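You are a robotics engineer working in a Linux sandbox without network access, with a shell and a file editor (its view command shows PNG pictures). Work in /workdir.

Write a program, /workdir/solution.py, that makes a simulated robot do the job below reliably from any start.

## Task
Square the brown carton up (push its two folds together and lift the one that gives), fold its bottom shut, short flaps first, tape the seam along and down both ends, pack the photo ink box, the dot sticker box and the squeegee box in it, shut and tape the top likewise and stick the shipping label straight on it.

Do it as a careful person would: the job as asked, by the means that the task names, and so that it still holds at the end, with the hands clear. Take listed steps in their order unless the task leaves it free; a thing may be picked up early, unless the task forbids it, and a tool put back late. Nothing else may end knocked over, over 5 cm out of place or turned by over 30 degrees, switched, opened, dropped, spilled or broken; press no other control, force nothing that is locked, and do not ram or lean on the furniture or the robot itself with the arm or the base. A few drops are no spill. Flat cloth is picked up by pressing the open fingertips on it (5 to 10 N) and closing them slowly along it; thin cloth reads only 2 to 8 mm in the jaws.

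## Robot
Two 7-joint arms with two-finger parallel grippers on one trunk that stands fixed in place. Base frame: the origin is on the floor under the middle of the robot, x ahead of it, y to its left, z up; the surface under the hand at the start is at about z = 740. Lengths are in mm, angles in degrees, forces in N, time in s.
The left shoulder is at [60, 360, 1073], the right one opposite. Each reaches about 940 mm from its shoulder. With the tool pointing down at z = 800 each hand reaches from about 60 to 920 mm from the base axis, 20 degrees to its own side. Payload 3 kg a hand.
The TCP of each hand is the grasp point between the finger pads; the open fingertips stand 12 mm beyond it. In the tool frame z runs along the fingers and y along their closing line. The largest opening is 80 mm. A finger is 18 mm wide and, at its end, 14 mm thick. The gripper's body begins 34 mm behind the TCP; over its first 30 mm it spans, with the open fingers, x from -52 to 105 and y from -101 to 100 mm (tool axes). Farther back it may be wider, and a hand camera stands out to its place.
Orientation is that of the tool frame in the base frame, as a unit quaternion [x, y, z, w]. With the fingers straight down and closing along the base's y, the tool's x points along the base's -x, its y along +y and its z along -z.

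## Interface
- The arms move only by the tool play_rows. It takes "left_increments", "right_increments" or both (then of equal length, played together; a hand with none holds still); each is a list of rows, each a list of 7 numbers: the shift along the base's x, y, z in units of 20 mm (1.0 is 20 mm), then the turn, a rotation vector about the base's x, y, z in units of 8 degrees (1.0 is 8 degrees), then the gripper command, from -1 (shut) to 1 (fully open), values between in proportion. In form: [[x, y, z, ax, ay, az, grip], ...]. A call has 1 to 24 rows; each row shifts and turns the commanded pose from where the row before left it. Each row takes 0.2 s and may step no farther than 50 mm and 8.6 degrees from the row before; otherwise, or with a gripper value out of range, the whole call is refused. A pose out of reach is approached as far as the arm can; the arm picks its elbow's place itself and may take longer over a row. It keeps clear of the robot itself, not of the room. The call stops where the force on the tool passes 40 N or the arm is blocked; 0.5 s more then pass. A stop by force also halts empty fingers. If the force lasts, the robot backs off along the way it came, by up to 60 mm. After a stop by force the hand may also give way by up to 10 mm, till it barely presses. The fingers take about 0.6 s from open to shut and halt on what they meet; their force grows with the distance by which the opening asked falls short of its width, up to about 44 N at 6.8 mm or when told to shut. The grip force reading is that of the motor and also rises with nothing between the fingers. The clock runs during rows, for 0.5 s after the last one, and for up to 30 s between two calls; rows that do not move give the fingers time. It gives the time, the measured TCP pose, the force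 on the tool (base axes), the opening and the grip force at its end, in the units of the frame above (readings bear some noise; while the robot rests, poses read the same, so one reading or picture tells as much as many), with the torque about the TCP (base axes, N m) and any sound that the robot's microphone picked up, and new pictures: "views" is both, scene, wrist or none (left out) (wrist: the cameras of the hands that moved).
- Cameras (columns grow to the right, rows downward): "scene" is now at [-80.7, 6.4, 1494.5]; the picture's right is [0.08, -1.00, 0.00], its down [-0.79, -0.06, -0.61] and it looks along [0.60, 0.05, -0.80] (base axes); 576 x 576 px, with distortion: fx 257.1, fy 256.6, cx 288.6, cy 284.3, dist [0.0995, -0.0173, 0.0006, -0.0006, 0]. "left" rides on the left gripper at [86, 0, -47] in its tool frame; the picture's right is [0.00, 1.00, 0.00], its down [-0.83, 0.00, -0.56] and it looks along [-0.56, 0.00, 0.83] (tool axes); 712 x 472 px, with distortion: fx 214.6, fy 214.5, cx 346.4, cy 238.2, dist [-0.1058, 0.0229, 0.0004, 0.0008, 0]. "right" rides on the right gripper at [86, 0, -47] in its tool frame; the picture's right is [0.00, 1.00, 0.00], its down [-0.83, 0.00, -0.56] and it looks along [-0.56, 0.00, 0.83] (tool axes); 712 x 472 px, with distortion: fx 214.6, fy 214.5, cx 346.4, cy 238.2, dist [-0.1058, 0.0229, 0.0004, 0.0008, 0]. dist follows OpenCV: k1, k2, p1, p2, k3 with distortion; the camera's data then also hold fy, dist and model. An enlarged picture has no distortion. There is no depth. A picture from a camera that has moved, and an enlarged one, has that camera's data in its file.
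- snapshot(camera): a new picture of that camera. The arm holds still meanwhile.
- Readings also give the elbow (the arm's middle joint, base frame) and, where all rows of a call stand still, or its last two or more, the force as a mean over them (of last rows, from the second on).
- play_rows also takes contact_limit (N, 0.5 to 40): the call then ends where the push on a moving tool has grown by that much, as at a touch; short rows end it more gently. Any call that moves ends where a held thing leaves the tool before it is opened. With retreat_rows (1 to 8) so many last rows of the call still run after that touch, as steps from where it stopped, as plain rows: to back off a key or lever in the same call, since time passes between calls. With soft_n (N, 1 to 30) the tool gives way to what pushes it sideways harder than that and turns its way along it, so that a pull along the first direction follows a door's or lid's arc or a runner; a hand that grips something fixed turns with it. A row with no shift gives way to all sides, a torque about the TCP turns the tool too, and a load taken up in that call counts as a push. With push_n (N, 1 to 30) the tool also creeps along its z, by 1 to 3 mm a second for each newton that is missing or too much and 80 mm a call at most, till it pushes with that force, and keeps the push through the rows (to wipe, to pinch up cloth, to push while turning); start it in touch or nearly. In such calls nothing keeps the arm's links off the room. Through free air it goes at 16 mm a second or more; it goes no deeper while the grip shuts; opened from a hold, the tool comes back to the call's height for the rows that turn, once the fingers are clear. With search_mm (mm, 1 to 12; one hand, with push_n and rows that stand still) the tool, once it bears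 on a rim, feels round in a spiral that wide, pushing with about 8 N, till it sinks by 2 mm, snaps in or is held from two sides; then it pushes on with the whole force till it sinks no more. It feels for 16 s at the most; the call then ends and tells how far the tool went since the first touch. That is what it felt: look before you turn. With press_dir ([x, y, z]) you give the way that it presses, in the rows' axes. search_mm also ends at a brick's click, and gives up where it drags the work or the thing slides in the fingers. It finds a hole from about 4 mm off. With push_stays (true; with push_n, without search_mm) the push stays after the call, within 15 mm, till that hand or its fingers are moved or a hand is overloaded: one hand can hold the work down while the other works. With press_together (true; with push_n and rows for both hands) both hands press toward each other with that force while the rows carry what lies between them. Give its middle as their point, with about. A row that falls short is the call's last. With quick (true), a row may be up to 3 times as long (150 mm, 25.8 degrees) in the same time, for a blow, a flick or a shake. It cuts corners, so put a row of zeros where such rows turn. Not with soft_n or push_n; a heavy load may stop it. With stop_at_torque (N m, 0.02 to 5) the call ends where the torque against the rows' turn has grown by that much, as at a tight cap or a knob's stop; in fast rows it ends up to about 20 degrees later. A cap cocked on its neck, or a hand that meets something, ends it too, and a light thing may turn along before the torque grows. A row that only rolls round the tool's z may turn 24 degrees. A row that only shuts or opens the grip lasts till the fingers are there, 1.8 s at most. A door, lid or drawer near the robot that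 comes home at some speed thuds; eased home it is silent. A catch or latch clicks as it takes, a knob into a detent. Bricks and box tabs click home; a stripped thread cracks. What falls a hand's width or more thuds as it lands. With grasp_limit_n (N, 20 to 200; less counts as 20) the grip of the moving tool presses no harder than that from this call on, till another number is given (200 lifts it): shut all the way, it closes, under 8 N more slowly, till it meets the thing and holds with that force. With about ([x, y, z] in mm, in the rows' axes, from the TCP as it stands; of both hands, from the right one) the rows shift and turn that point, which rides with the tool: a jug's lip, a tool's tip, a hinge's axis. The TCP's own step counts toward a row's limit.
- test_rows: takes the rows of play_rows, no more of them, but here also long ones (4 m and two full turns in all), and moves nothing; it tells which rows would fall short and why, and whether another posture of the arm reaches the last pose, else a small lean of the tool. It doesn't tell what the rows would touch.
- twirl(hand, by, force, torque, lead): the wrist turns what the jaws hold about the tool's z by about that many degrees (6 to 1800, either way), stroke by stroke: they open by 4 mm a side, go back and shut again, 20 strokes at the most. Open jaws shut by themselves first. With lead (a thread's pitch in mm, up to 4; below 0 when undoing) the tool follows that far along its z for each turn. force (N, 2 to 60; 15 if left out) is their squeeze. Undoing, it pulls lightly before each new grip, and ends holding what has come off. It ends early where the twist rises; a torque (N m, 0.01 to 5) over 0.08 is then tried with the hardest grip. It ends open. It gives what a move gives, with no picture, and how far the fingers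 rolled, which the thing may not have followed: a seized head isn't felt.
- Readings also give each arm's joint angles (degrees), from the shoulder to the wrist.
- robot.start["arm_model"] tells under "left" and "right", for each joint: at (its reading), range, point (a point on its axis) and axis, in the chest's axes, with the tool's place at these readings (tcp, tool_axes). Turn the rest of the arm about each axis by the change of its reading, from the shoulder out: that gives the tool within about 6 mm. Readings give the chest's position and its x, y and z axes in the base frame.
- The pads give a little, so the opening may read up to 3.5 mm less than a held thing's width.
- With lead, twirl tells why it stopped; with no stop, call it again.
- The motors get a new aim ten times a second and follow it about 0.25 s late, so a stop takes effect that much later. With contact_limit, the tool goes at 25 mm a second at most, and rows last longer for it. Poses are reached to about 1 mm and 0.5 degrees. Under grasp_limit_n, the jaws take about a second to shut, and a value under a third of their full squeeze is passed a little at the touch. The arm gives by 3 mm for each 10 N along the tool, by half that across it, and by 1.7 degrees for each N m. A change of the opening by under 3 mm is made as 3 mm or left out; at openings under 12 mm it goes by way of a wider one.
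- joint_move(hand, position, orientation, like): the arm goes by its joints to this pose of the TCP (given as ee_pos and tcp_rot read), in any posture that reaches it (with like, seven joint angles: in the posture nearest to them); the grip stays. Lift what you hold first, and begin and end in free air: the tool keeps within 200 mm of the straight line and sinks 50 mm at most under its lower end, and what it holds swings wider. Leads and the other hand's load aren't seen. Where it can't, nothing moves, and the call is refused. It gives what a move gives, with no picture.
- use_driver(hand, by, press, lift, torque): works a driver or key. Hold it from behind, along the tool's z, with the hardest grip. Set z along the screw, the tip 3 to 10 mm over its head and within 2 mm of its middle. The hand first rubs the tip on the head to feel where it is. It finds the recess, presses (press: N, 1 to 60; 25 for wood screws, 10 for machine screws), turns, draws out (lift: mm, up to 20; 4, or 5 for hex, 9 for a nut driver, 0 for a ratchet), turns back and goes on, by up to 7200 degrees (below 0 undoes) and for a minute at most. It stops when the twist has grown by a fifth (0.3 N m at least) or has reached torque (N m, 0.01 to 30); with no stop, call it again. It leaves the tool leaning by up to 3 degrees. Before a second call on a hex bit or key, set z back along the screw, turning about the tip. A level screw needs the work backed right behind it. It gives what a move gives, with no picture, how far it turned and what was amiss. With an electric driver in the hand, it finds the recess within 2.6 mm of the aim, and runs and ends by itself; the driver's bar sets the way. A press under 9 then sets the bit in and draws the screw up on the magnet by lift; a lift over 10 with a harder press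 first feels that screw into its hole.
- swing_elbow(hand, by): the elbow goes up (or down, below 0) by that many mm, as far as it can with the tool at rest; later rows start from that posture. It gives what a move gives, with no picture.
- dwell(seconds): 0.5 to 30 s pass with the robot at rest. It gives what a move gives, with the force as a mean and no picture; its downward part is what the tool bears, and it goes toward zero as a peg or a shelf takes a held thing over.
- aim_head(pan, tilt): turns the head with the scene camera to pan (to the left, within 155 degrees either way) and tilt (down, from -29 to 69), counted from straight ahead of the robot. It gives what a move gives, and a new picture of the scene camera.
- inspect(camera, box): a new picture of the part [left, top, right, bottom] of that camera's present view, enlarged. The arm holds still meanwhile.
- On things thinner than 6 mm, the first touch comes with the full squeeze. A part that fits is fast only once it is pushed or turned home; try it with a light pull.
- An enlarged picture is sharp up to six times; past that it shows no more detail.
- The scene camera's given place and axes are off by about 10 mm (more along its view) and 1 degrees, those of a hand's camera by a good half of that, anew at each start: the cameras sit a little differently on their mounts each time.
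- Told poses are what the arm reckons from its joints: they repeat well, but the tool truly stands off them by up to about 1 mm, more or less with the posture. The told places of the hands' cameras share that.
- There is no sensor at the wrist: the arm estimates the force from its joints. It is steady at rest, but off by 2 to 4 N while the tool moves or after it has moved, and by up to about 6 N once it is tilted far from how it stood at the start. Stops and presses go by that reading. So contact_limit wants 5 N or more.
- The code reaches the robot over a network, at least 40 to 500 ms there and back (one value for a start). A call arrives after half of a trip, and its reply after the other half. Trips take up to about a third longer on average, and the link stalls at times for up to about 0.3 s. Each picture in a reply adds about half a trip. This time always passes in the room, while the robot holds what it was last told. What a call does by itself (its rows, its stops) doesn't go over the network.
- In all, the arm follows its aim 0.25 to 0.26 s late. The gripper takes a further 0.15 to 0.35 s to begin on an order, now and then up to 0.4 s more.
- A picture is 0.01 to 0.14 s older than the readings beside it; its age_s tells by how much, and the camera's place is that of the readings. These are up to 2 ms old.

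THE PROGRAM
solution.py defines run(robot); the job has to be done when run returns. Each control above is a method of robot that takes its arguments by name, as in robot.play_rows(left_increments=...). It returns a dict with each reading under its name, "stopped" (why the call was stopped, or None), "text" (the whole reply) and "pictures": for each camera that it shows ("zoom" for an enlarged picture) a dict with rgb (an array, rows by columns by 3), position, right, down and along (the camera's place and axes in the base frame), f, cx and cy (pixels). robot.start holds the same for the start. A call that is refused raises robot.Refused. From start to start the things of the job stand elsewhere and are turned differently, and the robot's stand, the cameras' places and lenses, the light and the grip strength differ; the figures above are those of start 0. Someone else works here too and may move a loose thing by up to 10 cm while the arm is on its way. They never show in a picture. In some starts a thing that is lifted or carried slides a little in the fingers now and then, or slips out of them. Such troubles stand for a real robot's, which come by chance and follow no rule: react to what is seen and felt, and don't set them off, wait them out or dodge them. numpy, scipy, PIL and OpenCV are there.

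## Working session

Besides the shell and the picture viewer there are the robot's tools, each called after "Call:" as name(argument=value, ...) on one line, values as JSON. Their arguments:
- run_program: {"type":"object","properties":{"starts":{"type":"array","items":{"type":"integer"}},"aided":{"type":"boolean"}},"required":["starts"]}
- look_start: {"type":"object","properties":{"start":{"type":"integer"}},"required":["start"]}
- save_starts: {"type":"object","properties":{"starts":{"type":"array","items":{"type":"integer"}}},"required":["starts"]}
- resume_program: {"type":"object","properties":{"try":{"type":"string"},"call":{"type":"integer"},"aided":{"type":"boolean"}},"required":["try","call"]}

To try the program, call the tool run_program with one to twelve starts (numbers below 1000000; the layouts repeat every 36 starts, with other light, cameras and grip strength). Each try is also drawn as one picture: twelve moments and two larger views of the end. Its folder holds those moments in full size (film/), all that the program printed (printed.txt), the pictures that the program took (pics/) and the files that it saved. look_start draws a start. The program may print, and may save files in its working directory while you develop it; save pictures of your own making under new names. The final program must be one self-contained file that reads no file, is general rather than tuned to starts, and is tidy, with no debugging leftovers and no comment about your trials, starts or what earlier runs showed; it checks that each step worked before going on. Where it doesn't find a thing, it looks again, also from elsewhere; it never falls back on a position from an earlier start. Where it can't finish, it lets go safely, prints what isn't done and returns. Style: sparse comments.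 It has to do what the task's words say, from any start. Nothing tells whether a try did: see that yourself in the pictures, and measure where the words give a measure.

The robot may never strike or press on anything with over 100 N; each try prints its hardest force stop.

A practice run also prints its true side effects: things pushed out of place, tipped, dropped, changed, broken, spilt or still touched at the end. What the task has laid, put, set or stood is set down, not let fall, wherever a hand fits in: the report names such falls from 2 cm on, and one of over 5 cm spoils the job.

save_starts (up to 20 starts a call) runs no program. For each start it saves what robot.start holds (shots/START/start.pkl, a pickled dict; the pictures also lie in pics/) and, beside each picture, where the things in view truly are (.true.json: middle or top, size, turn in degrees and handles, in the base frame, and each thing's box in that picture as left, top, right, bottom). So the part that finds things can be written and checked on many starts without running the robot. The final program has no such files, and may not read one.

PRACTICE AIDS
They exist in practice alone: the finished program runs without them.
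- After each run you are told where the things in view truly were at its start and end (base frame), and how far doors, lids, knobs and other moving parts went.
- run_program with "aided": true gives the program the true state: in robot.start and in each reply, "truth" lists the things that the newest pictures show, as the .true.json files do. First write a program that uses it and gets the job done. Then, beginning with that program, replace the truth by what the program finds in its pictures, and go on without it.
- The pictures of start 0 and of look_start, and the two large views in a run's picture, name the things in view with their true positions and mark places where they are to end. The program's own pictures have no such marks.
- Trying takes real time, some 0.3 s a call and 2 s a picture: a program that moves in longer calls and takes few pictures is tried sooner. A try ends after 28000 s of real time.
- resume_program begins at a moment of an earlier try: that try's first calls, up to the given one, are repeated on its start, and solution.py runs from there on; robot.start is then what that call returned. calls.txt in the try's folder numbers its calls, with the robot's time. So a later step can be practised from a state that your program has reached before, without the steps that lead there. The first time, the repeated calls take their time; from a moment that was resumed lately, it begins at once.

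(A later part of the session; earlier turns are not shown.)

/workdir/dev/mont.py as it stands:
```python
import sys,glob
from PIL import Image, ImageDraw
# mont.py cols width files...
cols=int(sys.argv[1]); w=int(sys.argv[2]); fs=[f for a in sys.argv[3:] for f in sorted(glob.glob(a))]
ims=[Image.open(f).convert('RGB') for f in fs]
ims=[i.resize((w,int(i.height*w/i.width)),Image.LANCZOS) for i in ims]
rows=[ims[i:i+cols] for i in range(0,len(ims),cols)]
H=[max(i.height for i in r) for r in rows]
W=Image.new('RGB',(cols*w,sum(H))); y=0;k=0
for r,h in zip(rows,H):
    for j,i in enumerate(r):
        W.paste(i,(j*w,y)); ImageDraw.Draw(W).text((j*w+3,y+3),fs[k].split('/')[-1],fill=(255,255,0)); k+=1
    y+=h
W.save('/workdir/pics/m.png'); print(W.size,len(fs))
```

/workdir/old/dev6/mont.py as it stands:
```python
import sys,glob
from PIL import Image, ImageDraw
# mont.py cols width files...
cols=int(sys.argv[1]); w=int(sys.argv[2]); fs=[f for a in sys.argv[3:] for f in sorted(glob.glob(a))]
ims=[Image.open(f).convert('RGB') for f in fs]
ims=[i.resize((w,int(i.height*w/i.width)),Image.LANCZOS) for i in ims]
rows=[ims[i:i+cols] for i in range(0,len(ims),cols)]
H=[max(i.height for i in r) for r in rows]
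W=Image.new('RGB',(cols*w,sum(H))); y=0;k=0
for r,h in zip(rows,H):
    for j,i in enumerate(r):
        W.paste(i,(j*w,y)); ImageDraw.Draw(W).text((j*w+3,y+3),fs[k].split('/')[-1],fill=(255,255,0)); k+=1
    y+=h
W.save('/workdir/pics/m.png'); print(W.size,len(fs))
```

```bash
cd /workdir; cat runs/098_start467/printed.txt | tail -30; ls runs/098_start467 runs/098_start467/pics | head -80; tail -60 runs/098_start467/calls.txt | cut -c1-220
```

```text
Trying to shut and tape the bottom: row 9 (row 9: the arm would meet the other arm; short by 8.0 mm and 2.0 degrees)
Trying to shut and tape the bottom: not in view: tape gun
Trying to shut and tape the bottom: not in view: tape gun
Trying to shut and tape the bottom: not in view: tape gun
Trying to shut and tape the bottom: not in view: tape gun
Not done: shut and tape the bottom; turn the carton over; pack the photo ink box; pack the dot sticker box; pack the squeegee box; shut and tape the top; stick the label on; put the tape gun back
runs/098_start467:
calls.txt
film
film.png
pics
printed.txt
solution.py

runs/098_start467/pics:
000_left.json
000_left.png
000_right.json
000_right.png
000_scene.json
000_scene.png
003_zoom.json
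003_zoom.png
004_zoom.json
004_zoom.png
005_left.json
005_left.png
006_right.json
006_right.png
010_left.json
010_left.png
014_left.json
014_left.png
017_right.json
017_right.png
021_right.json
021_right.png
024_zoom.json
024_zoom.png
025_left.json
025_left.png
026_right.json
026_right.png
028_zoom.json
028_zoom.png
029_left.json
029_left.png
030_right.json
030_right.png
035_zoom.json
035_zoom.png
036_left.json
036_left.png
037_right.json
037_right.png
043_zoom.json
043_zoom.png
044_left.json
044_left.png
045_right.json
045_right.png
048_zoom.json
048_zoom.png
049_left.json
049_left.png
050_right.json
050_right.png
062_zoom.json
062_zoom.png
063_left.json
063_left.png
064_right.json
064_right.png
071_zoom.json
071_zoom.png
072_left.json
072_left.png
073_right.json
073_right.png
085_zoom.json
085_zoom.png
086_left.json
086_left.png
087_right.json
087_right.png
090_zoom.json
221 344.2 s play_rows
222 345.4 s play_rows
223 345.5 s snapshot
224 352.7 s play_rows
225 355.6 s play_rows
226 356.8 s play_rows
227 356.9 s snapshot
228 363.8 s play_rows
229 364.5 s play_rows
230 366.3 s play_rows
231 369.1 s play_rows
232 369.9 s play_rows
233 369.9 s inspect
234 370.1 s inspect
235 370.2 s snapshot
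236 370.4 s snapshot
237 378.8 s play_rows
238 380.0 s play_rows
239 380.1 s snapshot
240 385.7 s play_rows
241 388.6 s play_rows
242 389.8 s play_rows
243 389.9 s snapshot
244 396.5 s play_rows
245 399.7 s play_rows
246 400.8 s play_rows
247 400.9 s snapshot
248 408.5 s play_rows
249 411.4 s play_rows
250 412.6 s play_rows
251 412.6 s snapshot
252 419.7 s play_rows
253 420.5 s play_rows
254 422.3 s play_rows
255 425.1 s play_rows
256 425.9 s play_rows
257 426.0 s inspect
258 426.2 s inspect
259 426.3 s snapshot
260 426.5 s snapshot
261 434.9 s play_rows
262 436.1 s play_rows
263 436.2 s snapshot
264 442.2 s play_rows
265 445.2 s play_rows
266 446.4 s play_rows
267 446.4 s snapshot
268 452.8 s play_rows
269 455.9 s play_rows
270 457.1 s play_rows
271 457.2 s snapshot
272 464.8 s play_rows
273 467.7 s play_rows
274 468.9 s play_rows
275 468.9 s snapshot
276 476.8 s play_rows
277 477.6 s play_rows
278 479.4 s play_rows
279 482.2 s play_rows
280 483.0 s play_rows
```

View /workdir/runs/098_start467/film.png

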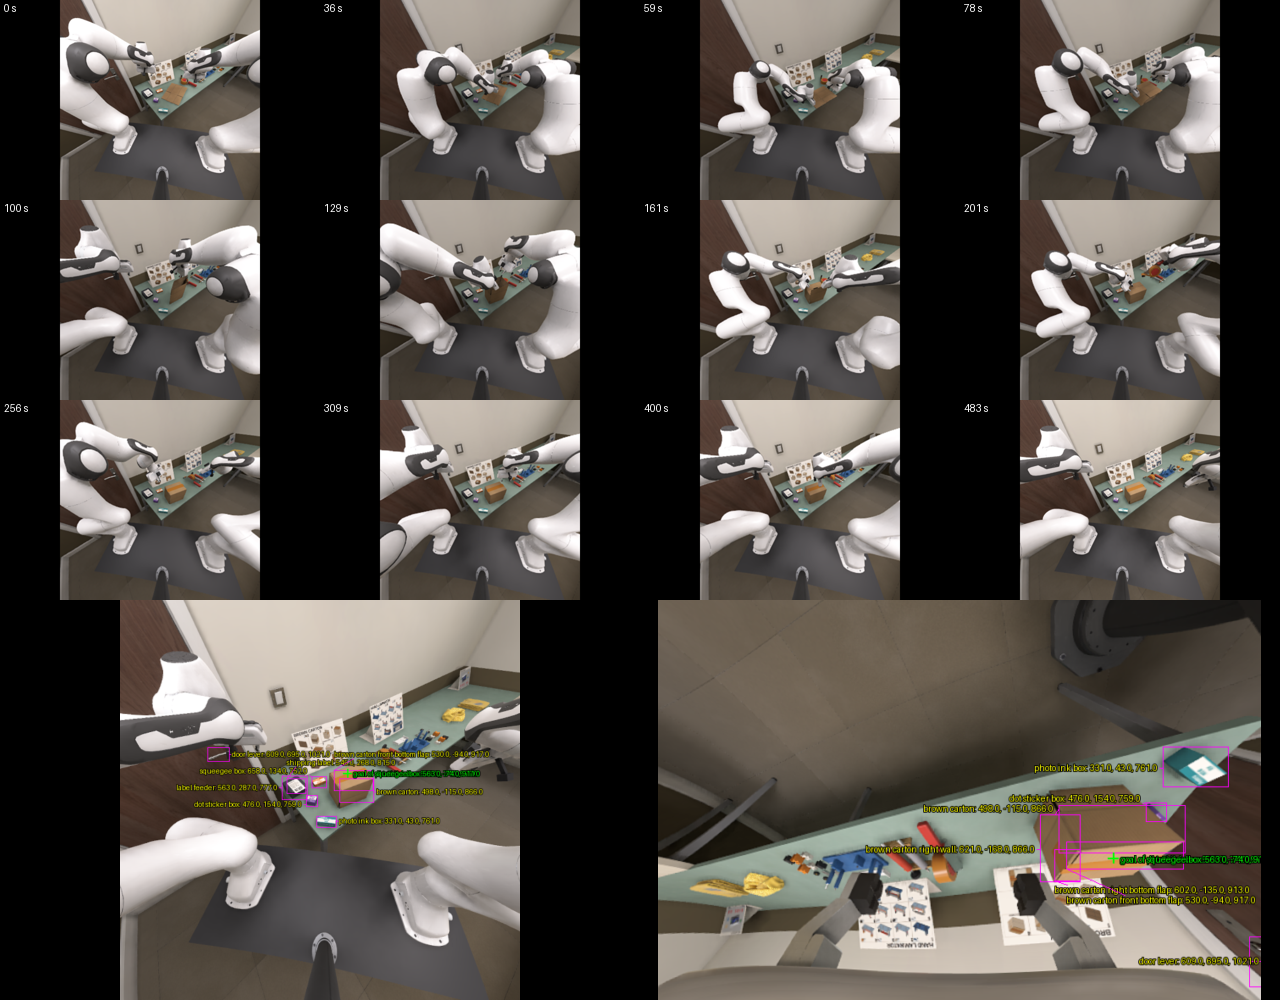

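```bash
cd /workdir; cat src/50_tape*
```

```text
    # --- Taping ---
    def gun_holds(self,*guns):
        """Grasps at the end of the handle that reach the gun in all these places, the best first."""
        found=[]
        for along,tilt,roll in itertools.product((-30,-42,-51),(25,35,45),(0,-8,-15,-22,-28)):
            how=along,tilt,False,roll,-roll/3; holds=[gun.grasp(*how) for gun in guns]; spare=self.bot.spare(right_only(holds))
            if spare>6 and hand_points(holds[0])[:,2].min()>TABLE+3.5: found.append((min(spare,25)+roll/2+along/4,how))
        return [how for _,how in sorted(found,reverse=True)]
    def move_gun(self,goal):
        """Slides the gun along the table by its handle."""
        gun=self.gun; bot=self.bot; holds=self.gun_holds(gun,goal); expect(holds,'the tape gun is out of reach')
        def path():
            a,b=gun.grasp(*holds[0]),goal.grasp(*holds[0])
            return right_only([shifted(a,-60*a[1][:,2]),a,shifted(b,0,0),shifted(b,-60*b[1][:,2])])
        self.hover(gun,path); steps=path(); self.gun_home=self.gun_home or gun.like()
        self.close_in(steps[1]); bot.grip('right',0); expect(bot.width('right')>15,'the handle is not in the fingers')
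        bot.go(steps[2],step=12); bot.grip('right',60); bot.go(steps[3])
        gun.middle,gun.yaw=goal.middle,goal.yaw; self.look(gun)
    def take_gun(self):
        bot=self.bot; gun=self.gun; self.look(gun)
        if bot.arm['right'].spare(gun.grasp())<12:
            nearer=(gun.like(middle=gun.middle-(self.along*0.5+self.back*0.87)*pull) for pull in range(10,400,10))
            self.move_gun(next(g for g in nearer if bot.arm['right'].spare(g.grasp())>25))
        def path():
            grasp=gun.grasp(); back=heading(gun.yaw)
            return right_only([shifted(grasp,Z*60-back*15),shifted(grasp,Z*30),grasp,shifted(grasp,Z*30,0),shifted(grasp,Z*280-back*120,0)])
        self.hover(gun,path); steps=path(); self.gun_home,self.gun_rest=self.gun_home or gun.like(),gun.like()
        bot.go(steps[1]); self.close_in(steps[2]); bot.grip('right',0)
        expect(19<bot.width('right')<26,'the handle is not in the fingers')
        self.hold_gun(Gun.GRIP); bot.go(steps[3],step=4); bot.go(steps[4],step=30)
    def hold_gun(self,grip):
        self.grip=grip
        self.bot.arm['right'].load=(np.array([Gun.ROLL,Gun.ROLLER])-grip[0])@grip[1] if grip else Arm.EMPTY
    def look_at_grip(self):
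        held=HeldGun(self.bot.pose('right'),self.grip); views=self.eye.views(held,40)
        match=max((refine(held,views,reach) for reach in (12,30)),key=lambda match:match.value)
        expect(not match.wrong,'the tape gun has turned in the fingers')
        if match.sure: self.hold_gun(match.thing.grip)
    def roll(self,*keys):
        """Rolls through keys of (run, pitch, press, pry, drag)."""
        poses=[]
        for a,b in zip(keys,keys[1:]):
            n=int(max(abs(b[0]-a[0])/(3.5 if 108<abs(a[0]+b[0])/2<129 else 9),abs(b[1]-a[1])/5))+1
            poses+=[roller_hand(self.carton,self.grip,*(vec(*a)+(vec(*b)-a)*i/n)) for i in range(1,n+1)]
        self.bot.play(right_only(poses))
    def carry_gun(self,*places,**options):
        for where in places: self.bot.go(dict(right=gun_hand(self.carton,self.grip,*where)),**options)
    def lay_strip(self):
        """One strip: up the right end, along the seam and down the left end, where it is torn off."""
        bot=self.bot; k=self.carton; pry=np.interp(bot.last['right_grip_force'],(22,36),(5,0))
        self.carry_gun((-150,20,92)); self.carry_gun((-135,-55,92),hold=2); hanging,shut=bot.force('right')[2],bot.width('right')
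        self.roll((-181,92,-6,0,0),(-180,92,0,0,0),(-179.5,92,3,0,0),(-179,92,6,0,0),(-179,92,6,0.4*pry,1),(-179,92,6,0.8*pry,2),(-128.5,92,6,1.1*pry,2))
        self.roll((-128.5,92,6,1.1*pry),(-118,87,6-pry,pry),(-108.5,80,9-3*pry,0.7*pry),(-104,80,12-3*pry,0.4*pry),(-100,80,15,0.3*pry))
        for _ in range(6):
            stalled=bot.width('right')>shut+0.6; lack=-12 if stalled else min(12,15-(bot.force('right')[2]-hanging))
            if abs(lack)<3: break
            self.grip=self.grip[0]+vec(0.3*lack,0,0),self.grip[1]; bot.go(dict(right=roller_hand(k,self.grip,-100,80,15,0.3*pry)),hold=2)
        expect(abs(lack)<8,'the roller does not bear on the seam')
        self.roll((-100,80,15,0.3*pry),(-40,80,15,0))
        bot.go(dict(left=straddle_hand(k,25))); bot.go(dict(left=beside_hand(k,20))); bot.go(dict(left=beside_hand(k,-8)),step=8)
        self.roll((-40,80,15),(60,79,15),(100,77,14),(108.5,76,11))
        corner=[(119,9,75),(124,9,73),(130,11,68),(135,13,60),(137,11,52),(137,8,44),(137,5,36),(136,1,29),(133,-2,24),(128,-3,24),(124,-3,24),(120,-3,24),(117,-3,24),(115,-3,24,-0.5*pry)]
        bot.play(right_only(gun_hand(k,self.grip,*where) for where in corner))
        self.roll((134,24,8,-0.6*pry),(143,24,8,-0.9*pry),(180,24,8,-1.1*pry))
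        self.carry_gun((140,-45,32),(195,-10,55),(170,70,75),swing=6)
    def tape(self):
        """Lays the strip and, however that ends, takes both hands off the carton."""
        bot=self.bot; k=self.carton
        bot.ready(tape_steps(k,self.grip),self.ceiling); self.look_at_grip()
        try: self.lay_strip()
        finally:
            roller=HeldGun(bot.aim['right'],self.grip).at(Gun.ROLLER)-k.at(0,0)
            if roller[2]<60: bot.go(dict(right=shifted(bot.aim['right'],Z*(70-roller[2])+k.left*20*np.sign(roller@k.left))),step=20)
            self.carry_gun((0,90,85),swing=6)
            bot.go(dict(left=shifted(bot.aim['left'],Z*33)))
            with contextlib.suppress(Trouble): bot.go(dict(left=shifted(beside_hand(k,100),k.left*130)))
    def park_gun(self):
        bot=self.bot; axes=spin(self.gun.yaw)
        rest=self.gun.middle+Z*29+axes@self.grip[0],axes@self.grip[1],0; over=shifted(rest,Z*110-axes[:,0]*40)
        bot.ready(right_only([shifted(rest,Z*250-axes[:,0]*120),over,rest]),self.ceiling)
        bot.go(dict(right=over)); bot.go(dict(right=shifted(rest,Z*40)),step=25); bot.go(dict(right=rest),step=8,contact_limit=8)
        bot.grip('right',60); self.hold_gun(None); bot.go(dict(right=shifted(over,0,60)))
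    def check_tape(self):
        """Looks for tape on three stretches of the seam and on both end walls."""
        k=self.carton
        self.bot.ready([both(lambda h:camera_hand(k.at(108*SIDE[h],0,-30),-k.left*SIDE[h],50,230))],self.ceiling)
        self.look(k)
        stretches=[([k.at(along,across) for along in range(first,first+61,10) for across in (-10,10)],Z) for first in (-98,-30,38)]
        stretches+=[([k.at(108.5*end,across,-down) for down in range(8,45,6) for across in (-10,10)],k.left*end) for end in (-1,1)]
        self.taped.remove(k.stance)
        for points,normal in stretches:
            expect(max(shares(self.views,np.array(points),normal,lambda tone:tone[:,0]-tone[:,1]>0.78),default=1)>0.75,'the tape does not cover the seam and both ends')
        self.taped.add(k.stance)
    def return_gun(self):
        gun,home=self.gun,self.gun_home; self.look(gun)
        if gun.near(home,15,8): return
        goals=(home.like(middle=home.middle+(gun.middle-home.middle)*x) for x in np.linspace(0,1,11))
        self.move_gun(next((goal for goal in goals if self.gun_holds(gun,goal)),home))
        expect(gun.near(home,45,25),'the tape gun is not back in its place')
```

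```bash
cd /workdir; sed -n 150,222p runs/098_start467/calls.txt | cut -c1-220; ls runs/098_start467/pics | grep png | tr '\n' ' '; ls runs/098_start467/film; cat src/90_run*
```

```text
150 204.2 s joint_move
151 205.9 s joint_move
152 206.8 s joint_move
153 208.0 s play_rows
154 208.1 s inspect
155 208.3 s snapshot
156 208.4 s snapshot
157 210.0 s play_rows
158 211.5 s play_rows
159 214.3 s play_rows
160 216.7 s play_rows
161 218.7 s play_rows
162 219.8 s play_rows
163 221.4 s play_rows
164 223.2 s play_rows
165 228.1 s play_rows
166 230.5 s play_rows
167 232.2 s play_rows
168 235.2 s play_rows
169 236.3 s play_rows
170 238.1 s play_rows
171 240.0 s play_rows
172 242.6 s joint_move
173 243.8 s joint_move
174 245.2 s joint_move
175 246.5 s joint_move
176 247.2 s play_rows
177 249.1 s play_rows
178 249.9 s play_rows
179 251.8 s play_rows
180 254.0 s play_rows
181 255.9 s joint_move
182 259.3 s joint_move
183 262.1 s joint_move
184 263.3 s play_rows
185 263.4 s inspect
186 263.6 s inspect
187 263.7 s snapshot
188 263.9 s snapshot
189 272.0 s play_rows
190 272.8 s play_rows
191 272.8 s snapshot
192 278.2 s play_rows
193 281.2 s play_rows
194 282.0 s play_rows
195 282.0 s snapshot
196 288.2 s play_rows
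197 291.5 s play_rows
198 292.2 s play_rows
199 292.3 s snapshot
200 298.8 s play_rows
201 301.8 s play_rows
202 302.6 s play_rows
203 302.6 s snapshot
204 309.2 s play_rows
205 310.0 s play_rows
206 311.4 s play_rows
207 314.2 s play_rows
208 314.9 s play_rows
209 315.0 s inspect
210 315.2 s inspect
211 315.3 s snapshot
212 315.5 s snapshot
213 323.9 s play_rows
214 325.0 s play_rows
215 325.1 s snapshot
216 330.6 s play_rows
217 333.6 s play_rows
218 334.7 s play_rows
219 334.9 s snapshot
220 341.0 s play_rows
221 344.2 s play_rows
222 345.4 s play_rows
000_left.png 000_right.png 000_scene.png 003_zoom.png 004_zoom.png 005_left.png 006_right.png 010_left.png 014_left.png 017_right.png 021_right.png 024_zoom.png 025_left.png 026_right.png 028_zoom.png 029_left.png 030_right.png 035_zoom.png 036_left.png 037_right.png 043_zoom.png 044_left.png 045_right.png 048_zoom.png 049_left.png 050_right.png 062_zoom.png 063_left.png 064_right.png 071_zoom.png 072_left.png 073_right.png 085_zoom.png 086_left.png 087_right.png 090_zoom.png 091_left.png 092_right.png 105_zoom.png 106_left.png 107_right.png 111_zoom.png 112_left.png 113_right.png 118_zoom.png 119_left.png 120_right.png 126_zoom.png 127_left.png 128_right.png 136_zoom.png 137_left.png 138_right.png 141_zoom.png 142_left.png 143_right.png 149_zoom.png 150_left.png 151_right.png 152_zoom.png 153_left.png 154_right.png 156_zoom.png 157_left.png 158_right.png 161_zoom.png 162_left.png 163_right.png 181_zoom.png 182_left.png 183_right.png 216_zoom.png 217_zoom.png 218_left.png 219_right.png 223_left.png 227_left.png 232_right.png 236_right.png 243_zoom.png 244_zoom.png 245_left.png 246_right.png 249_left.png 254_left.png 258_right.png 263_right.png 269_zoom.png 270_zoom.png 271_left.png 272_right.png 276_left.png 280_left.png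 285_right.png 289_right.png 296_zoom.png 297_zoom.png 298_left.png 299_right.png 302_left.png 307_left.png 311_right.png 316_right.png 00_0s.png
01_36s.png
02_59s.png
03_78s.png
04_100s.png
05_129s.png
06_161s.png
07_201s.png
08_256s.png
09_309s.png
10_400s.png
11_483s.png

    # --- The order of the work ---
    def square_up(self):
        if self.carton.stance=='lying':
            if self.carton.skew<10:
                self.drag(); self.tidy()
                if clearance([pose for step in fold_steps(self.carton) for pose in step.values()],self.others())<3: self.drag()
            if self.carton.skew<25: self.open_up()
            self.stand()
        if abs(self.carton.skew-90)>=7: self.square()
    def seal(self):
        k=self.carton
        if k.flaps[:2].min()<40: self.fold_short()
        goal=self.taping_place(k.stance,k.flaps)
        if not k.near(goal,14,4): self.slide(goal)
        self.fold_long(); self.take_gun(); self.tape(); self.taped.add(k.stance); self.park_gun()
    def shut(self):
        if self.carton.stance not in self.taped: self.seal()
        self.check_tape()
    def turn_over(self):
        if self.carton.stance=='inverted': self.flip()
    def fill(self,name):
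        if name in self.packed: return
        if self.carton.flaps.max()>=-45: self.flare()
        self.pack(name)

    def let_go(self):
        """Puts back what the hands carry, opens them and draws them out of the work."""
        bot=self.bot
        with contextlib.suppress(Trouble):
            if self.grip and bot.width('right')>15: bot.go(dict(right=shifted(bot.aim['right'],Z*20)),step=10); self.park_gun()
        with contextlib.suppress(Trouble):
            if self.held and bot.width(self.held[0])>15: bot.ready([dict([self.held[:1]+(shifted(self.held[1],Z*60),)])],self.ceiling); self.set_down(*self.held)
        holding=[h for h in HANDS if bot.aim[h][2]==0 and bot.width(h)>0.8]
        with contextlib.suppress(Trouble):
            if holding: bot.go({h:shifted(bot.aim[h],Z*(TABLE+30-bot.aim[h][0][2])) for h in holding},contact_limit=7)
        with contextlib.suppress(Trouble):
            if holding: bot.go({h:shifted(bot.aim[h],0,min(80,bot.width(h)+30)) for h in holding},hold=2)
        self.hold_gun(None); self.held=None
        for h in HANDS:
            p,R,_=pose=bot.aim[h]; out=Z*(10+60*max(R[2,2],0))-60*R[:,2]
            with contextlib.suppress(Trouble): bot.go({h:shifted(pose,out*(p[2]<self.ceiling))},step=15,grasp_limit_n=200)
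    def find_again(self):
        """Looks round, from more and more places, till everything is accounted for."""
        lost={thing.name:thing.faces() for thing in [*self.blocks.values(),self.gun]}; views=[]
        lost[Carton.name]=[self.carton]+[self.goal]*(self.goal not in (None,self.carton))
        things={thing.name:thing for thing in [*self.blocks.values(),self.gun,self.carton]}
        for more in self.tour():
            views+=more
            for name,shapes in list(lost.items()):
                found=self.seek(shapes,views)
                if found: vars(things[name]).update(vars(found)); del lost[name]
            if not lost: return
        for name in set(lost)&set(ITEMS):
            if self.shows_inside(name,views): del lost[name],self.blocks[name]; self.packed[name]=0
        expect(not lost,'not in view: '+', '.join(lost))
    def recover(self):
        self.let_go()
        if self.carton: self.find_again()
        if self.gun_rest: self.restore_gun()
    def steps(self):
        steps=[('find the things',self.survey),('square the carton up',self.square_up),('shut and tape the bottom',self.shut),('turn the carton over',self.turn_over)]
        steps+=[(f'pack the {name}',functools.partial(self.fill,name)) for name in ITEMS]
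        return steps+[('shut and tape the top',self.shut),('stick the label on',self.label),('put the tape gun back',self.return_gun)]
    def work(self):
        """Takes the steps in turn, each a few times if need be, and returns those that are left undone."""
        steps=self.steps()
        while steps and self.troubles<5:
            try:
                if self.troubles: self.recover()
                steps[0][1](); del steps[0]; self.troubles=0; self.bot.shunned.clear()
            except Exception as trouble:
                print(f'Trying to {steps[0][0]}: {trouble}'); self.troubles+=1
        return [name for name,_ in steps]

def run(robot):
    job=Job(robot); undone=job.work()
    if undone: job.let_go()
    with contextlib.suppress(Trouble): job.bot.ready([ASIDE],job.ceiling)
    print('Not done: '+'; '.join(undone) if undone else 'The carton is packed, taped and labelled.')
```

```bash
cd /workdir; cat src/10_arm*
```

```text
class Arm:
    """Kinematics of one arm for many postures at once, with balls for its bulk."""
    RADII=vec(*[60]*8,35,35,60,60,46,46,46,26,26,26,26,20,20,26,26,50,25)
    BENDS=np.vstack([np.zeros(7),np.random.default_rng(0).uniform(-1,1,(40,7))*(60,50,60,30,60,50,30)])
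    CORES=np.r_[RADII[:-4],12,12,RADII[-2:]]
    EMPTY=np.array([(0,0,-150)]*2)
    def __init__(self,model,chest,side):
        self.side=side; self.zero=np.array(model['at']); self.low,self.high=(np.array(model['range'])+(5.0,-5.0)).T
        self.points=np.array(model['point'])+chest; self.axes=np.array([unit(a) for a in model['axis']])
        self.tcp=np.array(model['tcp'])+chest; self.tool=Rotation.from_matrix(np.array(model['tool_axes']).T).as_matrix()
        self.load=Arm.EMPTY
        self.cross=[np.cross(np.eye(3),a) for a in self.axes]
        self.seeds=self.low+(self.high-self.low)*np.random.default_rng(0).uniform(0.12,0.88,(90,7))
    def forward(self,q):
        n=len(q); R=np.tile(np.eye(3),(n,1,1)); t=np.zeros((n,3)); points,axes=np.empty((2,n,7,3))
        angle=(q-self.zero)[:,:,None,None]; s,c=sin(angle),1-cos(angle)
        for i,K in enumerate(self.cross):
            points[:,i]=R@self.points[i]+t; axes[:,i]=R@self.axes[i]
            R=R+R@(s[:,i]*K+c[:,i]*(K@K)); t=points[:,i]-R@self.points[i]
        return R@self.tcp+t,R@self.tool,points,axes
    def solve(self,pose,q,rounds):
        """Least joint motion toward a pose; a joint at its end stays there."""
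        for k in range(rounds+1):
            state=p,R,points,axes=self.forward(q)
            miss=np.hstack([(pose[0]-p)/1000,Rotation.from_matrix(pose[1]@R.transpose(0,2,1)).as_rotvec()])
            if k==rounds: return q,norm(miss*[1000,1000,1000,300,300,300]),state
            J=np.concatenate([np.cross(axes,p[:,None]-points)/1000,axes],2)
            for _ in range(2):
                change=(J@np.linalg.solve(J.transpose(0,2,1)@J+1e-5*np.eye(6),miss[...,None]))[...,0]
                stuck=np.where(change>0,q>=self.high,q<=self.low); J[stuck]=0
                if not stuck.any(): break
            q=np.clip(q+np.degrees(change*np.minimum(1,0.4/(abs(change).max(1,keepdims=True)+1e-9))),self.low,self.high)
    def postures(self,pose,q):
        kept=[]; seeds=np.vstack([q,self.seeds])
        for rounds in (22,8):
            found,miss,_=self.solve(pose,seeds,rounds)
            for x in found[(miss<2)&(abs(found[:,[0,2]]).max(1)<140)]:
                if not kept or abs(x-kept).max(1).min()>7: kept.append(x)
            if not kept: break
            seeds=np.repeat(kept,3,0); seeds+=np.random.default_rng(0).normal(0,16,seeds.shape)
        return np.array(kept).reshape(-1,7)
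    def balls(self,state):
        p,R,P,W=state; W=W*np.where(np.arange(7)%2,1,-self.side)[:,None]
        C=[P[:,2]-k*W[:,2] for k in (220,150,80)]+[P[:,3]+k*W[:,3] for k in (-60,0,60)]+[P[:,4]-k*W[:,4] for k in (300,220)]
        C+=[P[:,4]-k*W[:,4]-75*W[:,5] for k in (150,80)]+[P[:,5]+k*W[:,5] for k in (-70,10)]+[P[:,6]-k*W[:,6] for k in (160,95,30)]
        C+=[p+R@vec(0,y,-70) for y in (-75,-25,25,75)]+[p+R@vec(90,0,-68),p+R@vec(-35,0,-68),p+R@vec(0,28,-12),p+R@vec(0,-28,-12)]+[p+R@x for x in self.load]
        return np.stack(C,1)
    def comfort(self,q,state):
        """Degrees left to the joint limits; less where the shoulder is wound up, the arm stretched or the elbow near the table or the head's post."""
        elbow=state[2][:,3]; stretch=norm(state[2][:,5]-state[2][:,1]); limits=4+np.minimum(q-self.low,self.high-q).min(1)
        return np.min([limits,8+(135-abs(q[:,[0,2]]).max(1))/2,720-stretch,q[:,3]-20,(elbow[:,2]-930)/5,(norm(elbow[:,:2]-(-110,0))-160)/3],0)
    def spare(self,pose):
        """How much farther the wrist could reach."""
        way=pose[0]-210*pose[1][:,2]-self.points[1]; axial=way@pose[1][:,2]
        return 720-np.hypot(axial,np.sqrt(way@way-axial**2)-88)
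    def follow(self,poses,q):
        score=np.full(len(q),30.0); trace=[]
        for pose in poses:
            was=q; q,miss,state=self.solve(pose,q,3); trace.append(self.balls(state))
            score=np.min([score,self.comfort(q,state),np.where(miss>3,-50,99),(50-abs(q-was).max(1))/2],0)
        return q,score,np.stack(trace,1)

def berth(balls):
    """The balls that the other arm keeps off: all but the fingers and the load, and a wide one at mid forearm."""
    middle=balls[...,7:8,:]+(balls[...,7:8,:]-balls[...,6:7,:])*70/80
    return np.concatenate([balls[...,:-4,:],middle+(middle-balls[...,8:9,:])*20/75],-2)

def apart(a,b):
    """Score for the gap between two arms' ball traces."""
    a,b,radii=berth(a),berth(b),np.r_[Arm.RADII[:-4],64]
    square=(a*a).sum(-1)[...,None]+(b*b).sum(-1)[...,None,:]-2*a@np.swapaxes(b,-1,-2)
    return ((np.sqrt(abs(square))-radii[:,None]-radii).min((-3,-2,-1))-10)/1.5

def dense(steps,held):
    """Closely spaced poses of both hands along steps, each a dict of poses by hand."""
    path={h:[steps[0].get(h,held[h])] for h in HANDS}
    for step in steps[1:]:
        glides={h:Glide(path[h][-1],step.get(h,path[h][-1])) for h in HANDS}
        n=int(max(g.steps(40,10) for g in glides.values()))+1
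        for h,g in glides.items(): path[h]+=[g.at(k/n) for k in range(1,n+1)]
    return path

def stages(line):
    """Postures along a line of them, with no joint turning by much more than 30 degrees from one to the next."""
    travel=abs(np.diff(line,axis=0)).max(1).cumsum(); marks=np.linspace(0,travel[-1],int(travel[-1]/30)+2)[1:-1]
    return line[np.unique(np.r_[np.searchsorted(travel,marks)+1,len(line)-1])]

class Way:
    """One arm's way to the start of a path: a glide or joint moves, and the postures these end in."""
    def __init__(self,glide,postures,cost,score,transit):
        self.glide,self.postures,self.cost,self.score,self.transit=glide,postures,cost,score,transit
        self.trace=self.end=None

class Plan:
    def __init__(self,score,value,rise,entry,ways,order):
        self.score,self.value,self.rise,self.entry,self.ways,self.order=score,value,rise,entry,ways,order
        self.elbow_room=apart(ways['left'].trace,ways['right'].trace)

class Bot:
    """Moves the two arms by absolute poses (place, axes, opening)."""
    def __init__(self,robot):
        self.robot=robot; self.last=start=robot.start
        self.arm={h:Arm(start['arm_model'][h],np.array(start['chest position']),SIDE[h]) for h in HANDS}
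        self.aim={h:self.pose(h) for h in HANDS}
        self.room=[]; self.kept_shut=set(); self.entered={}; self.shunned=[]
    def pose(self,h): return np.array(self.last[h+'_ee_pos']),Rotation.from_quat(self.last[h+'_tcp_rot']).as_matrix(),self.width(h)
    def width(self,h): return self.last[h+'_grip_width']
    def force(self,h): return np.array(self.last[h+'_wrist_force'])
    def squeeze(self,left): return (self.force('left')-self.force('right'))@left/2
    def joints(self,h): return np.array(self.last[h+'_joint angles'])
    def balls(self,h): return self.arm[h].balls(self.arm[h].forward(self.joints(h)[None]))[0]

    def play(self,steps,**options):
        """One row for each step. Returns whether a touch, where one is asked for, ended the move."""
        rows={h:[] for h in steps[0]}
        for step in steps:
            for h,(p,R,opening) in step.items():
                if h in self.kept_shut: opening=0
                twist=Rotation.from_matrix(R@self.aim[h][1].T).as_rotvec(degrees=True)
                rows[h].append(np.r_[(p-self.aim[h][0])/20,twist/8,np.clip(opening/40-1,-1,1)].tolist()); self.aim[h]=p,R,opening
        for i in range(0,len(steps),24):
            try:
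                self.last=self.robot.play_rows(**{h+'_increments':rows[h][i:i+24] for h in rows},**options)
                fault=self.last['stopped'] or next((str(v) for k,v in self.last.items() if 'out of reach' in k),None)
                touched='contact_limit' in options and bool(self.last['stopped']) and 'left the tool' not in fault
            except self.robot.Refused as refusal: fault,touched=str(refusal),False
            if fault:
                for h in rows: self.aim[h]=self.pose(h)[:2]+self.aim[h][2:]
                if touched: return True
                if not self.last['stopped']: self.shun(*rows)
                raise Trouble(fault)
        return False
    def sweep(self,glides,step=45,swing=8.4,hold=0,**options):
        need=max(g.steps(step,swing) for g in glides.values()); n=1 if need*step<=6 else 3
        while np.diff(np.r_[0,ease(n)]).max()*need>1: n+=1
        return self.play([{h:g.at(k) for h,g in glides.items()} for k in np.r_[ease(n),np.ones(hold)]],**options)
    def go(self,poses,**options): return self.sweep({h:Glide(self.aim[h],pose) for h,pose in poses.items()},**options)
    def settle(self,poses,**options):
        """The same, and later moves make up for what the unloaded arms fell short by."""
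        self.go(poses,hold=1,**options)
        for h in poses: self.aim[h]=self.pose(h)[:2]+self.aim[h][2:]
    def grip(self,h,opening,**options): self.go({h:shifted(self.aim[h],0,opening)},hold=2,**options)

    def raised(self,h,pose,ceiling):
        lowest=np.r_[hand_points(pose)[:,2],pose[0][2]+self.arm[h].load@pose[1][2]-Arm.RADII[-2:]].min()
        if lowest>=ceiling: return pose
        pose=shifted(pose,Z*(ceiling-lowest)); inward=unit((self.arm[h].points[1]-pose[0])*(1,1,0))
        return shifted(pose,inward*max(0,25-self.arm[h].spare(pose))*1.2)
    def free(self,trace):
        """Score for the gap between ball traces and the room."""
        gap=(trace[...,:15,2]-Arm.RADII[:15]-TABLE).min((-2,-1))
        for box in self.room: gap=np.minimum(gap,(box.distance(trace)-Arm.CORES).min((-2,-1)))
        return gap/1.5
    def loaded(self,h): return self.arm[h].load is not Arm.EMPTY
    def passable(self,h,trace,ceiling,slack):
        """Score for a way through free air. A load keeps well off the ceiling and the other arm."""
        dips=(trace[...,2]-Arm.RADII).min(-2)-ceiling; score=np.minimum(self.free(trace)+slack,40+dips[...,6:].min(-1))
        if not self.loaded(h): return score
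        gaps=(norm(trace[...,-2:,None,:]-self.balls(OTHER[h])[:-2])-Arm.RADII[-2:,None]-Arm.RADII[:-2]).min((-2,-1))
        return np.min([score,22+dips[...,-2:].min(-1),(gaps.min(-1)-np.minimum(40,gaps[...,0]-30))/2],0)
    def steered(self,h,q,ends,glide,ceiling,slack):
        """Ways of short joint moves that keep the tool on a glide while the arm changes to each of these postures."""
        arm=self.arm[h]; tries=[]
        for span in ((0,20),(8,20),(13,20),(0,12),(0,7)):
            lines=[q.repeat(len(ends),0)]; traces=[arm.balls(arm.forward(lines[0]))]; scores=np.full(len(ends),30.0)
            for k in range(1,21):
                now,miss,state=arm.solve(glide.at(np.interp(k,span,(0,1))),lines[-1]+(ends-lines[-1])/(21-k),3)
                scores=np.min([scores,arm.comfort(now,state)+slack*(1-k/20),np.where(miss>10,-50,99),50-abs(now-lines[-1]).max(1)],0)
                lines.append(now); traces.append(arm.balls(state))
            traces=np.stack(traces,1); scores=np.minimum(scores,self.passable(h,traces,ceiling,slack))
            tries.append([Way(None,stages(line),1+norm(line[-1]-q[0])/80,score,trace[::2]) for line,score,trace in zip(np.stack(lines,1),scores,traces)])
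        return [max(ways,key=lambda way:min(way.score,20)) for ways in zip(*tries)]
    def ways(self,h,rise,entry,ceiling):
        """Glides and joint moves from the rise to the entry, one for each posture there."""
        arm=self.arm[h]; q=self.joints(h)[None]
        if entry is None: return [Way(None,q,0,30,self.balls(h)[None].repeat(11,0))]
        up=Glide(self.aim[h],rise); q=arm.follow([up.at(k) for k in np.linspace(0,1,6)],q)[0]; out=[]
        slack=max(0,20-arm.comfort(q,arm.forward(q))[0]); fade=np.linspace(1,0,11)
        for long_way in (False,True):
            glide=Glide(rise,entry,long_way); n=10*(int(glide.steps(40,10)/10)+1)
            if abs(glide.roll)<300:
                end,score,trace=arm.follow([glide.at(k/n) for k in range(n+1)],q); trace=trace[0,::n//10]
                out.append(Way(glide,end,long_way,min(score[0]+min(slack,15)*(score[0]>0),self.passable(h,trace,ceiling,slack)),trace))
        ends=arm.postures(entry,q); stops=np.vstack([ends,arm.postures(rise,q)[::2]])
        if self.loaded(h) and len(ends): out+=self.steered(h,q,ends,Glide(rise,entry),ceiling,slack)
        for end in ends:
            middle=(q+end)/2
            for vias in (middle,np.vstack([middle+Arm.BENDS,stops])):
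                lines=end+(q-end)*fade[:,None]+(vias-middle)[:,None]*(1-abs(2*fade-1))[:,None]; state=arm.forward(lines.reshape(-1,7))
                traces=arm.balls(state).reshape(len(vias),11,-1,3); comfort=arm.comfort(lines.reshape(-1,7),state).reshape(-1,11)
                scores=np.minimum((comfort+slack*fade).min(1),self.passable(h,traces,ceiling,slack))
                wander=norm(state[0].reshape(-1,11,1,3)-np.linspace(rise[0],entry[0],11)).min(2).max(1)
                costs=2+np.maximum(wander-100,0)/25+norm(vias-q)/80+norm(vias-end)/80; i=(np.minimum(scores,18)-costs).argmax()
                if scores[i]>min(comfort[0,-1],15)-2 and wander[i]<130: break
            postures=stages(lines[i]) if self.loaded(h) else lines[i,[5,10] if i else [10]]
            out.append(Way(None,postures,costs[i]+6*self.loaded(h),scores[i],traces[i]))
        return out
    def options(self,h,ways,poses):
        ends,scores,traces=self.arm[h].follow(poses,np.array([way.postures[-1] for way in ways]))
        for way,end,score,trace in zip(ways,ends,np.minimum(scores,self.free(traces)),traces):
            way.end,way.score,way.trace=end,min(way.score,score),trace
            way.cost+=12*sum(hand==h and abs(way.postures[-1]-posture).max()<12 for hand,posture in self.shunned)
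        return ways
    def best_trace(self,h,poses):
        """Score and ball trace of the arm's best posture for a path, from wherever."""
        starts=self.arm[h].postures(poses[0],self.joints(h))
        if not len(starts): return -50,None
        _,scores,traces=self.arm[h].follow(poses,starts); scores=np.minimum(scores,self.free(traces))
        return scores.max(),traces[scores.argmax()]
    def plan(self,steps,ceiling,later=None):
        """Picks postures for the hands in the first step that last through all steps.

        The hands get there above the ceiling. Later steps are those that the left arm
        goes on to without a break, while the right one starts anew."""
        rise={h:self.raised(h,self.aim[h],ceiling) for h in steps[0]}
        entry={h:self.raised(h,steps[0][h],ceiling) for h in steps[0]}
        path=dense([entry]+steps,self.aim)
        ways={h:self.options(h,self.ways(h,rise.get(h),entry.get(h),ceiling),path[h]) for h in HANDS}
        if later:
            path=dense(later,{h:path[h][-1] for h in HANDS}); right=self.best_trace('right',path['right'])[1]
            _,scores,traces=self.arm['left'].follow(path['left'],np.array([way.end for way in ways['left']]))
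            if right is not None: scores=np.minimum(scores,apart(traces,right))
            for way,score in zip(ways['left'],np.minimum(scores,self.free(traces))): way.score=min(way.score,score)
        best=None; shortlist=[sorted(ways[h],key=lambda way:way.cost-min(way.score,20))[:12] for h in HANDS]
        for a,b in itertools.product(*shortlist):
            if best and min(a.score,b.score,20)-a.cost-b.cost<=best.value: continue
            orders=[(min(apart(a.transit,b.transit[:1]),apart(a.transit[-1:],b.transit),20),HANDS),
                    (min(apart(a.transit[:1],b.transit),apart(a.transit,b.transit[-1:]),20),HANDS[::-1])]
            if a.glide and b.glide: orders.insert(0,(min(apart(a.transit,b.transit),20),None))
            passing,order=max(orders,key=lambda o:o[0])
            score=min(a.score,b.score,passing,apart(a.trace,b.trace)); value=score-a.cost-b.cost
            if not best or value>best.value: best=Plan(score,value,rise,entry,dict(left=a,right=b),order)
        return best
    def enter(self,plan):
        """Takes the hands over the ceiling to above the first step of a plan."""
        if plan is None or plan.score<0: raise Trouble('no posture fits the move')
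        if any(norm(plan.rise[h][0]-self.aim[h][0])>1 for h in plan.rise): self.go(plan.rise)
        self.entered.update({h:plan.ways[h].postures[-1] for h in plan.entry})
        if plan.order is None: self.sweep({h:plan.ways[h].glide for h in HANDS})
        for h in plan.order or ():
            if plan.ways[h].glide: self.sweep({h:plan.ways[h].glide})
            elif h in plan.entry:
                for posture in plan.ways[h].postures: self.swing(h,posture)
    def swing(self,h,posture,splits=2):
        """A joint move, in parts where the tool would stray far from the straight line or the robot finds no way."""
        q=self.joints(h); p,R=self.arm[h].forward(np.array([q,(q+posture)/2,posture]))[:2]
        whole=not splits or norm(p[1]-(p[0]+p[2])/2)<140
        if whole:
            try: self.last=self.robot.joint_move(hand=h,position=p[2].tolist(),orientation=Rotation.from_matrix(R[2]).as_quat().tolist(),like=posture.tolist())
            except self.robot.Refused as refusal:
                if not splits: self.shun(h); raise Trouble(str(refusal)) from None
                whole=False
        if not whole: self.swing(h,(q+posture)/2,splits-1); self.swing(h,posture,splits-1)
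        self.aim[h]=self.pose(h)[:2]+self.aim[h][2:]
        if self.last['stopped']: raise Trouble(self.last['stopped'])
        if self.loaded(h) and abs(self.joints(h)-posture).max()>35: self.shun(h); raise Trouble('the arm took another posture')
    def shun(self,*hands):
        """Later plans avoid the postures that these hands last set out for."""
        self.shunned+=[(h,self.entered[h]) for h in hands if h in self.entered]
    def best(self,choices,ceiling,good=10):
        """Plans (steps, note) pairs in turn until one is good; returns the best plan and its note."""
        plans=[]
        for steps,note in choices:
            plans.append((self.plan(steps,ceiling),note))
            if plans[-1][0].score>=good: break
        return max(plans,key=lambda x:x[0].score,default=(None,None))
    def spare(self,steps): return min(self.arm[h].spare(pose) for step in steps for h,pose in step.items())
    def approach(self,steps,ceiling,later=None):
        """Takes the hands to above the first step; if that is a tight fit, by way of their places aside."""
        plan=self.plan(steps,ceiling,later); empty={h:ASIDE[h] for h in steps[0] if self.aim[h][2]>0}
        if plan.score<min(6,plan.elbow_room) and empty:
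            detour=self.plan([empty],ceiling)
            if detour.score>plan.score: self.enter(detour); plan=self.plan(steps,ceiling,later)
        self.enter(plan)
    def ready(self,steps,ceiling): self.approach(steps,ceiling); self.go(steps[0])
```

```bash
cd /workdir; R=runs/098_start467; python3 dev/mont.py 3 620 $R/film/07_201s.png $R/film/08_256s.png $R/film/09_309s.png $R/pics/181_zoom.png $R/pics/216_zoom.png $R/pics/217_zoom.png $R/pics/183_right.png $R/pics/232_right.png $R/pics/236_right.png; sed -n 120,150p $R/calls.txt; head -3 $R/calls.txt; ls $R/..| tail -5
```

```text
(1860, 1418) 9
120 166.9 s snapshot
121 168.6 s play_rows
122 169.7 s play_rows
123 171.3 s play_rows
124 173.2 s play_rows
125 173.3 s inspect
126 173.5 s snapshot
127 173.7 s snapshot
128 174.2 s inspect
129 174.4 s snapshot
130 174.5 s snapshot
131 177.7 s play_rows
132 177.7 s inspect
133 177.9 s snapshot
134 178.1 s snapshot
135 180.1 s play_rows
136 180.2 s inspect
137 180.3 s snapshot
138 180.5 s snapshot
139 182.0 s play_rows
140 183.8 s play_rows
141 185.7 s play_rows
142 188.3 s play_rows
143 191.2 s play_rows
144 194.9 s joint_move
145 196.3 s joint_move
146 198.0 s joint_move
147 199.6 s joint_move
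148 201.4 s joint_move
149 203.0 s joint_move
150 204.2 s joint_move
1 3.2 s play_rows
2 3.9 s play_rows
3 4.0 s inspect
098_start455
098_start461
098_start467
098_start472
098_start474
```

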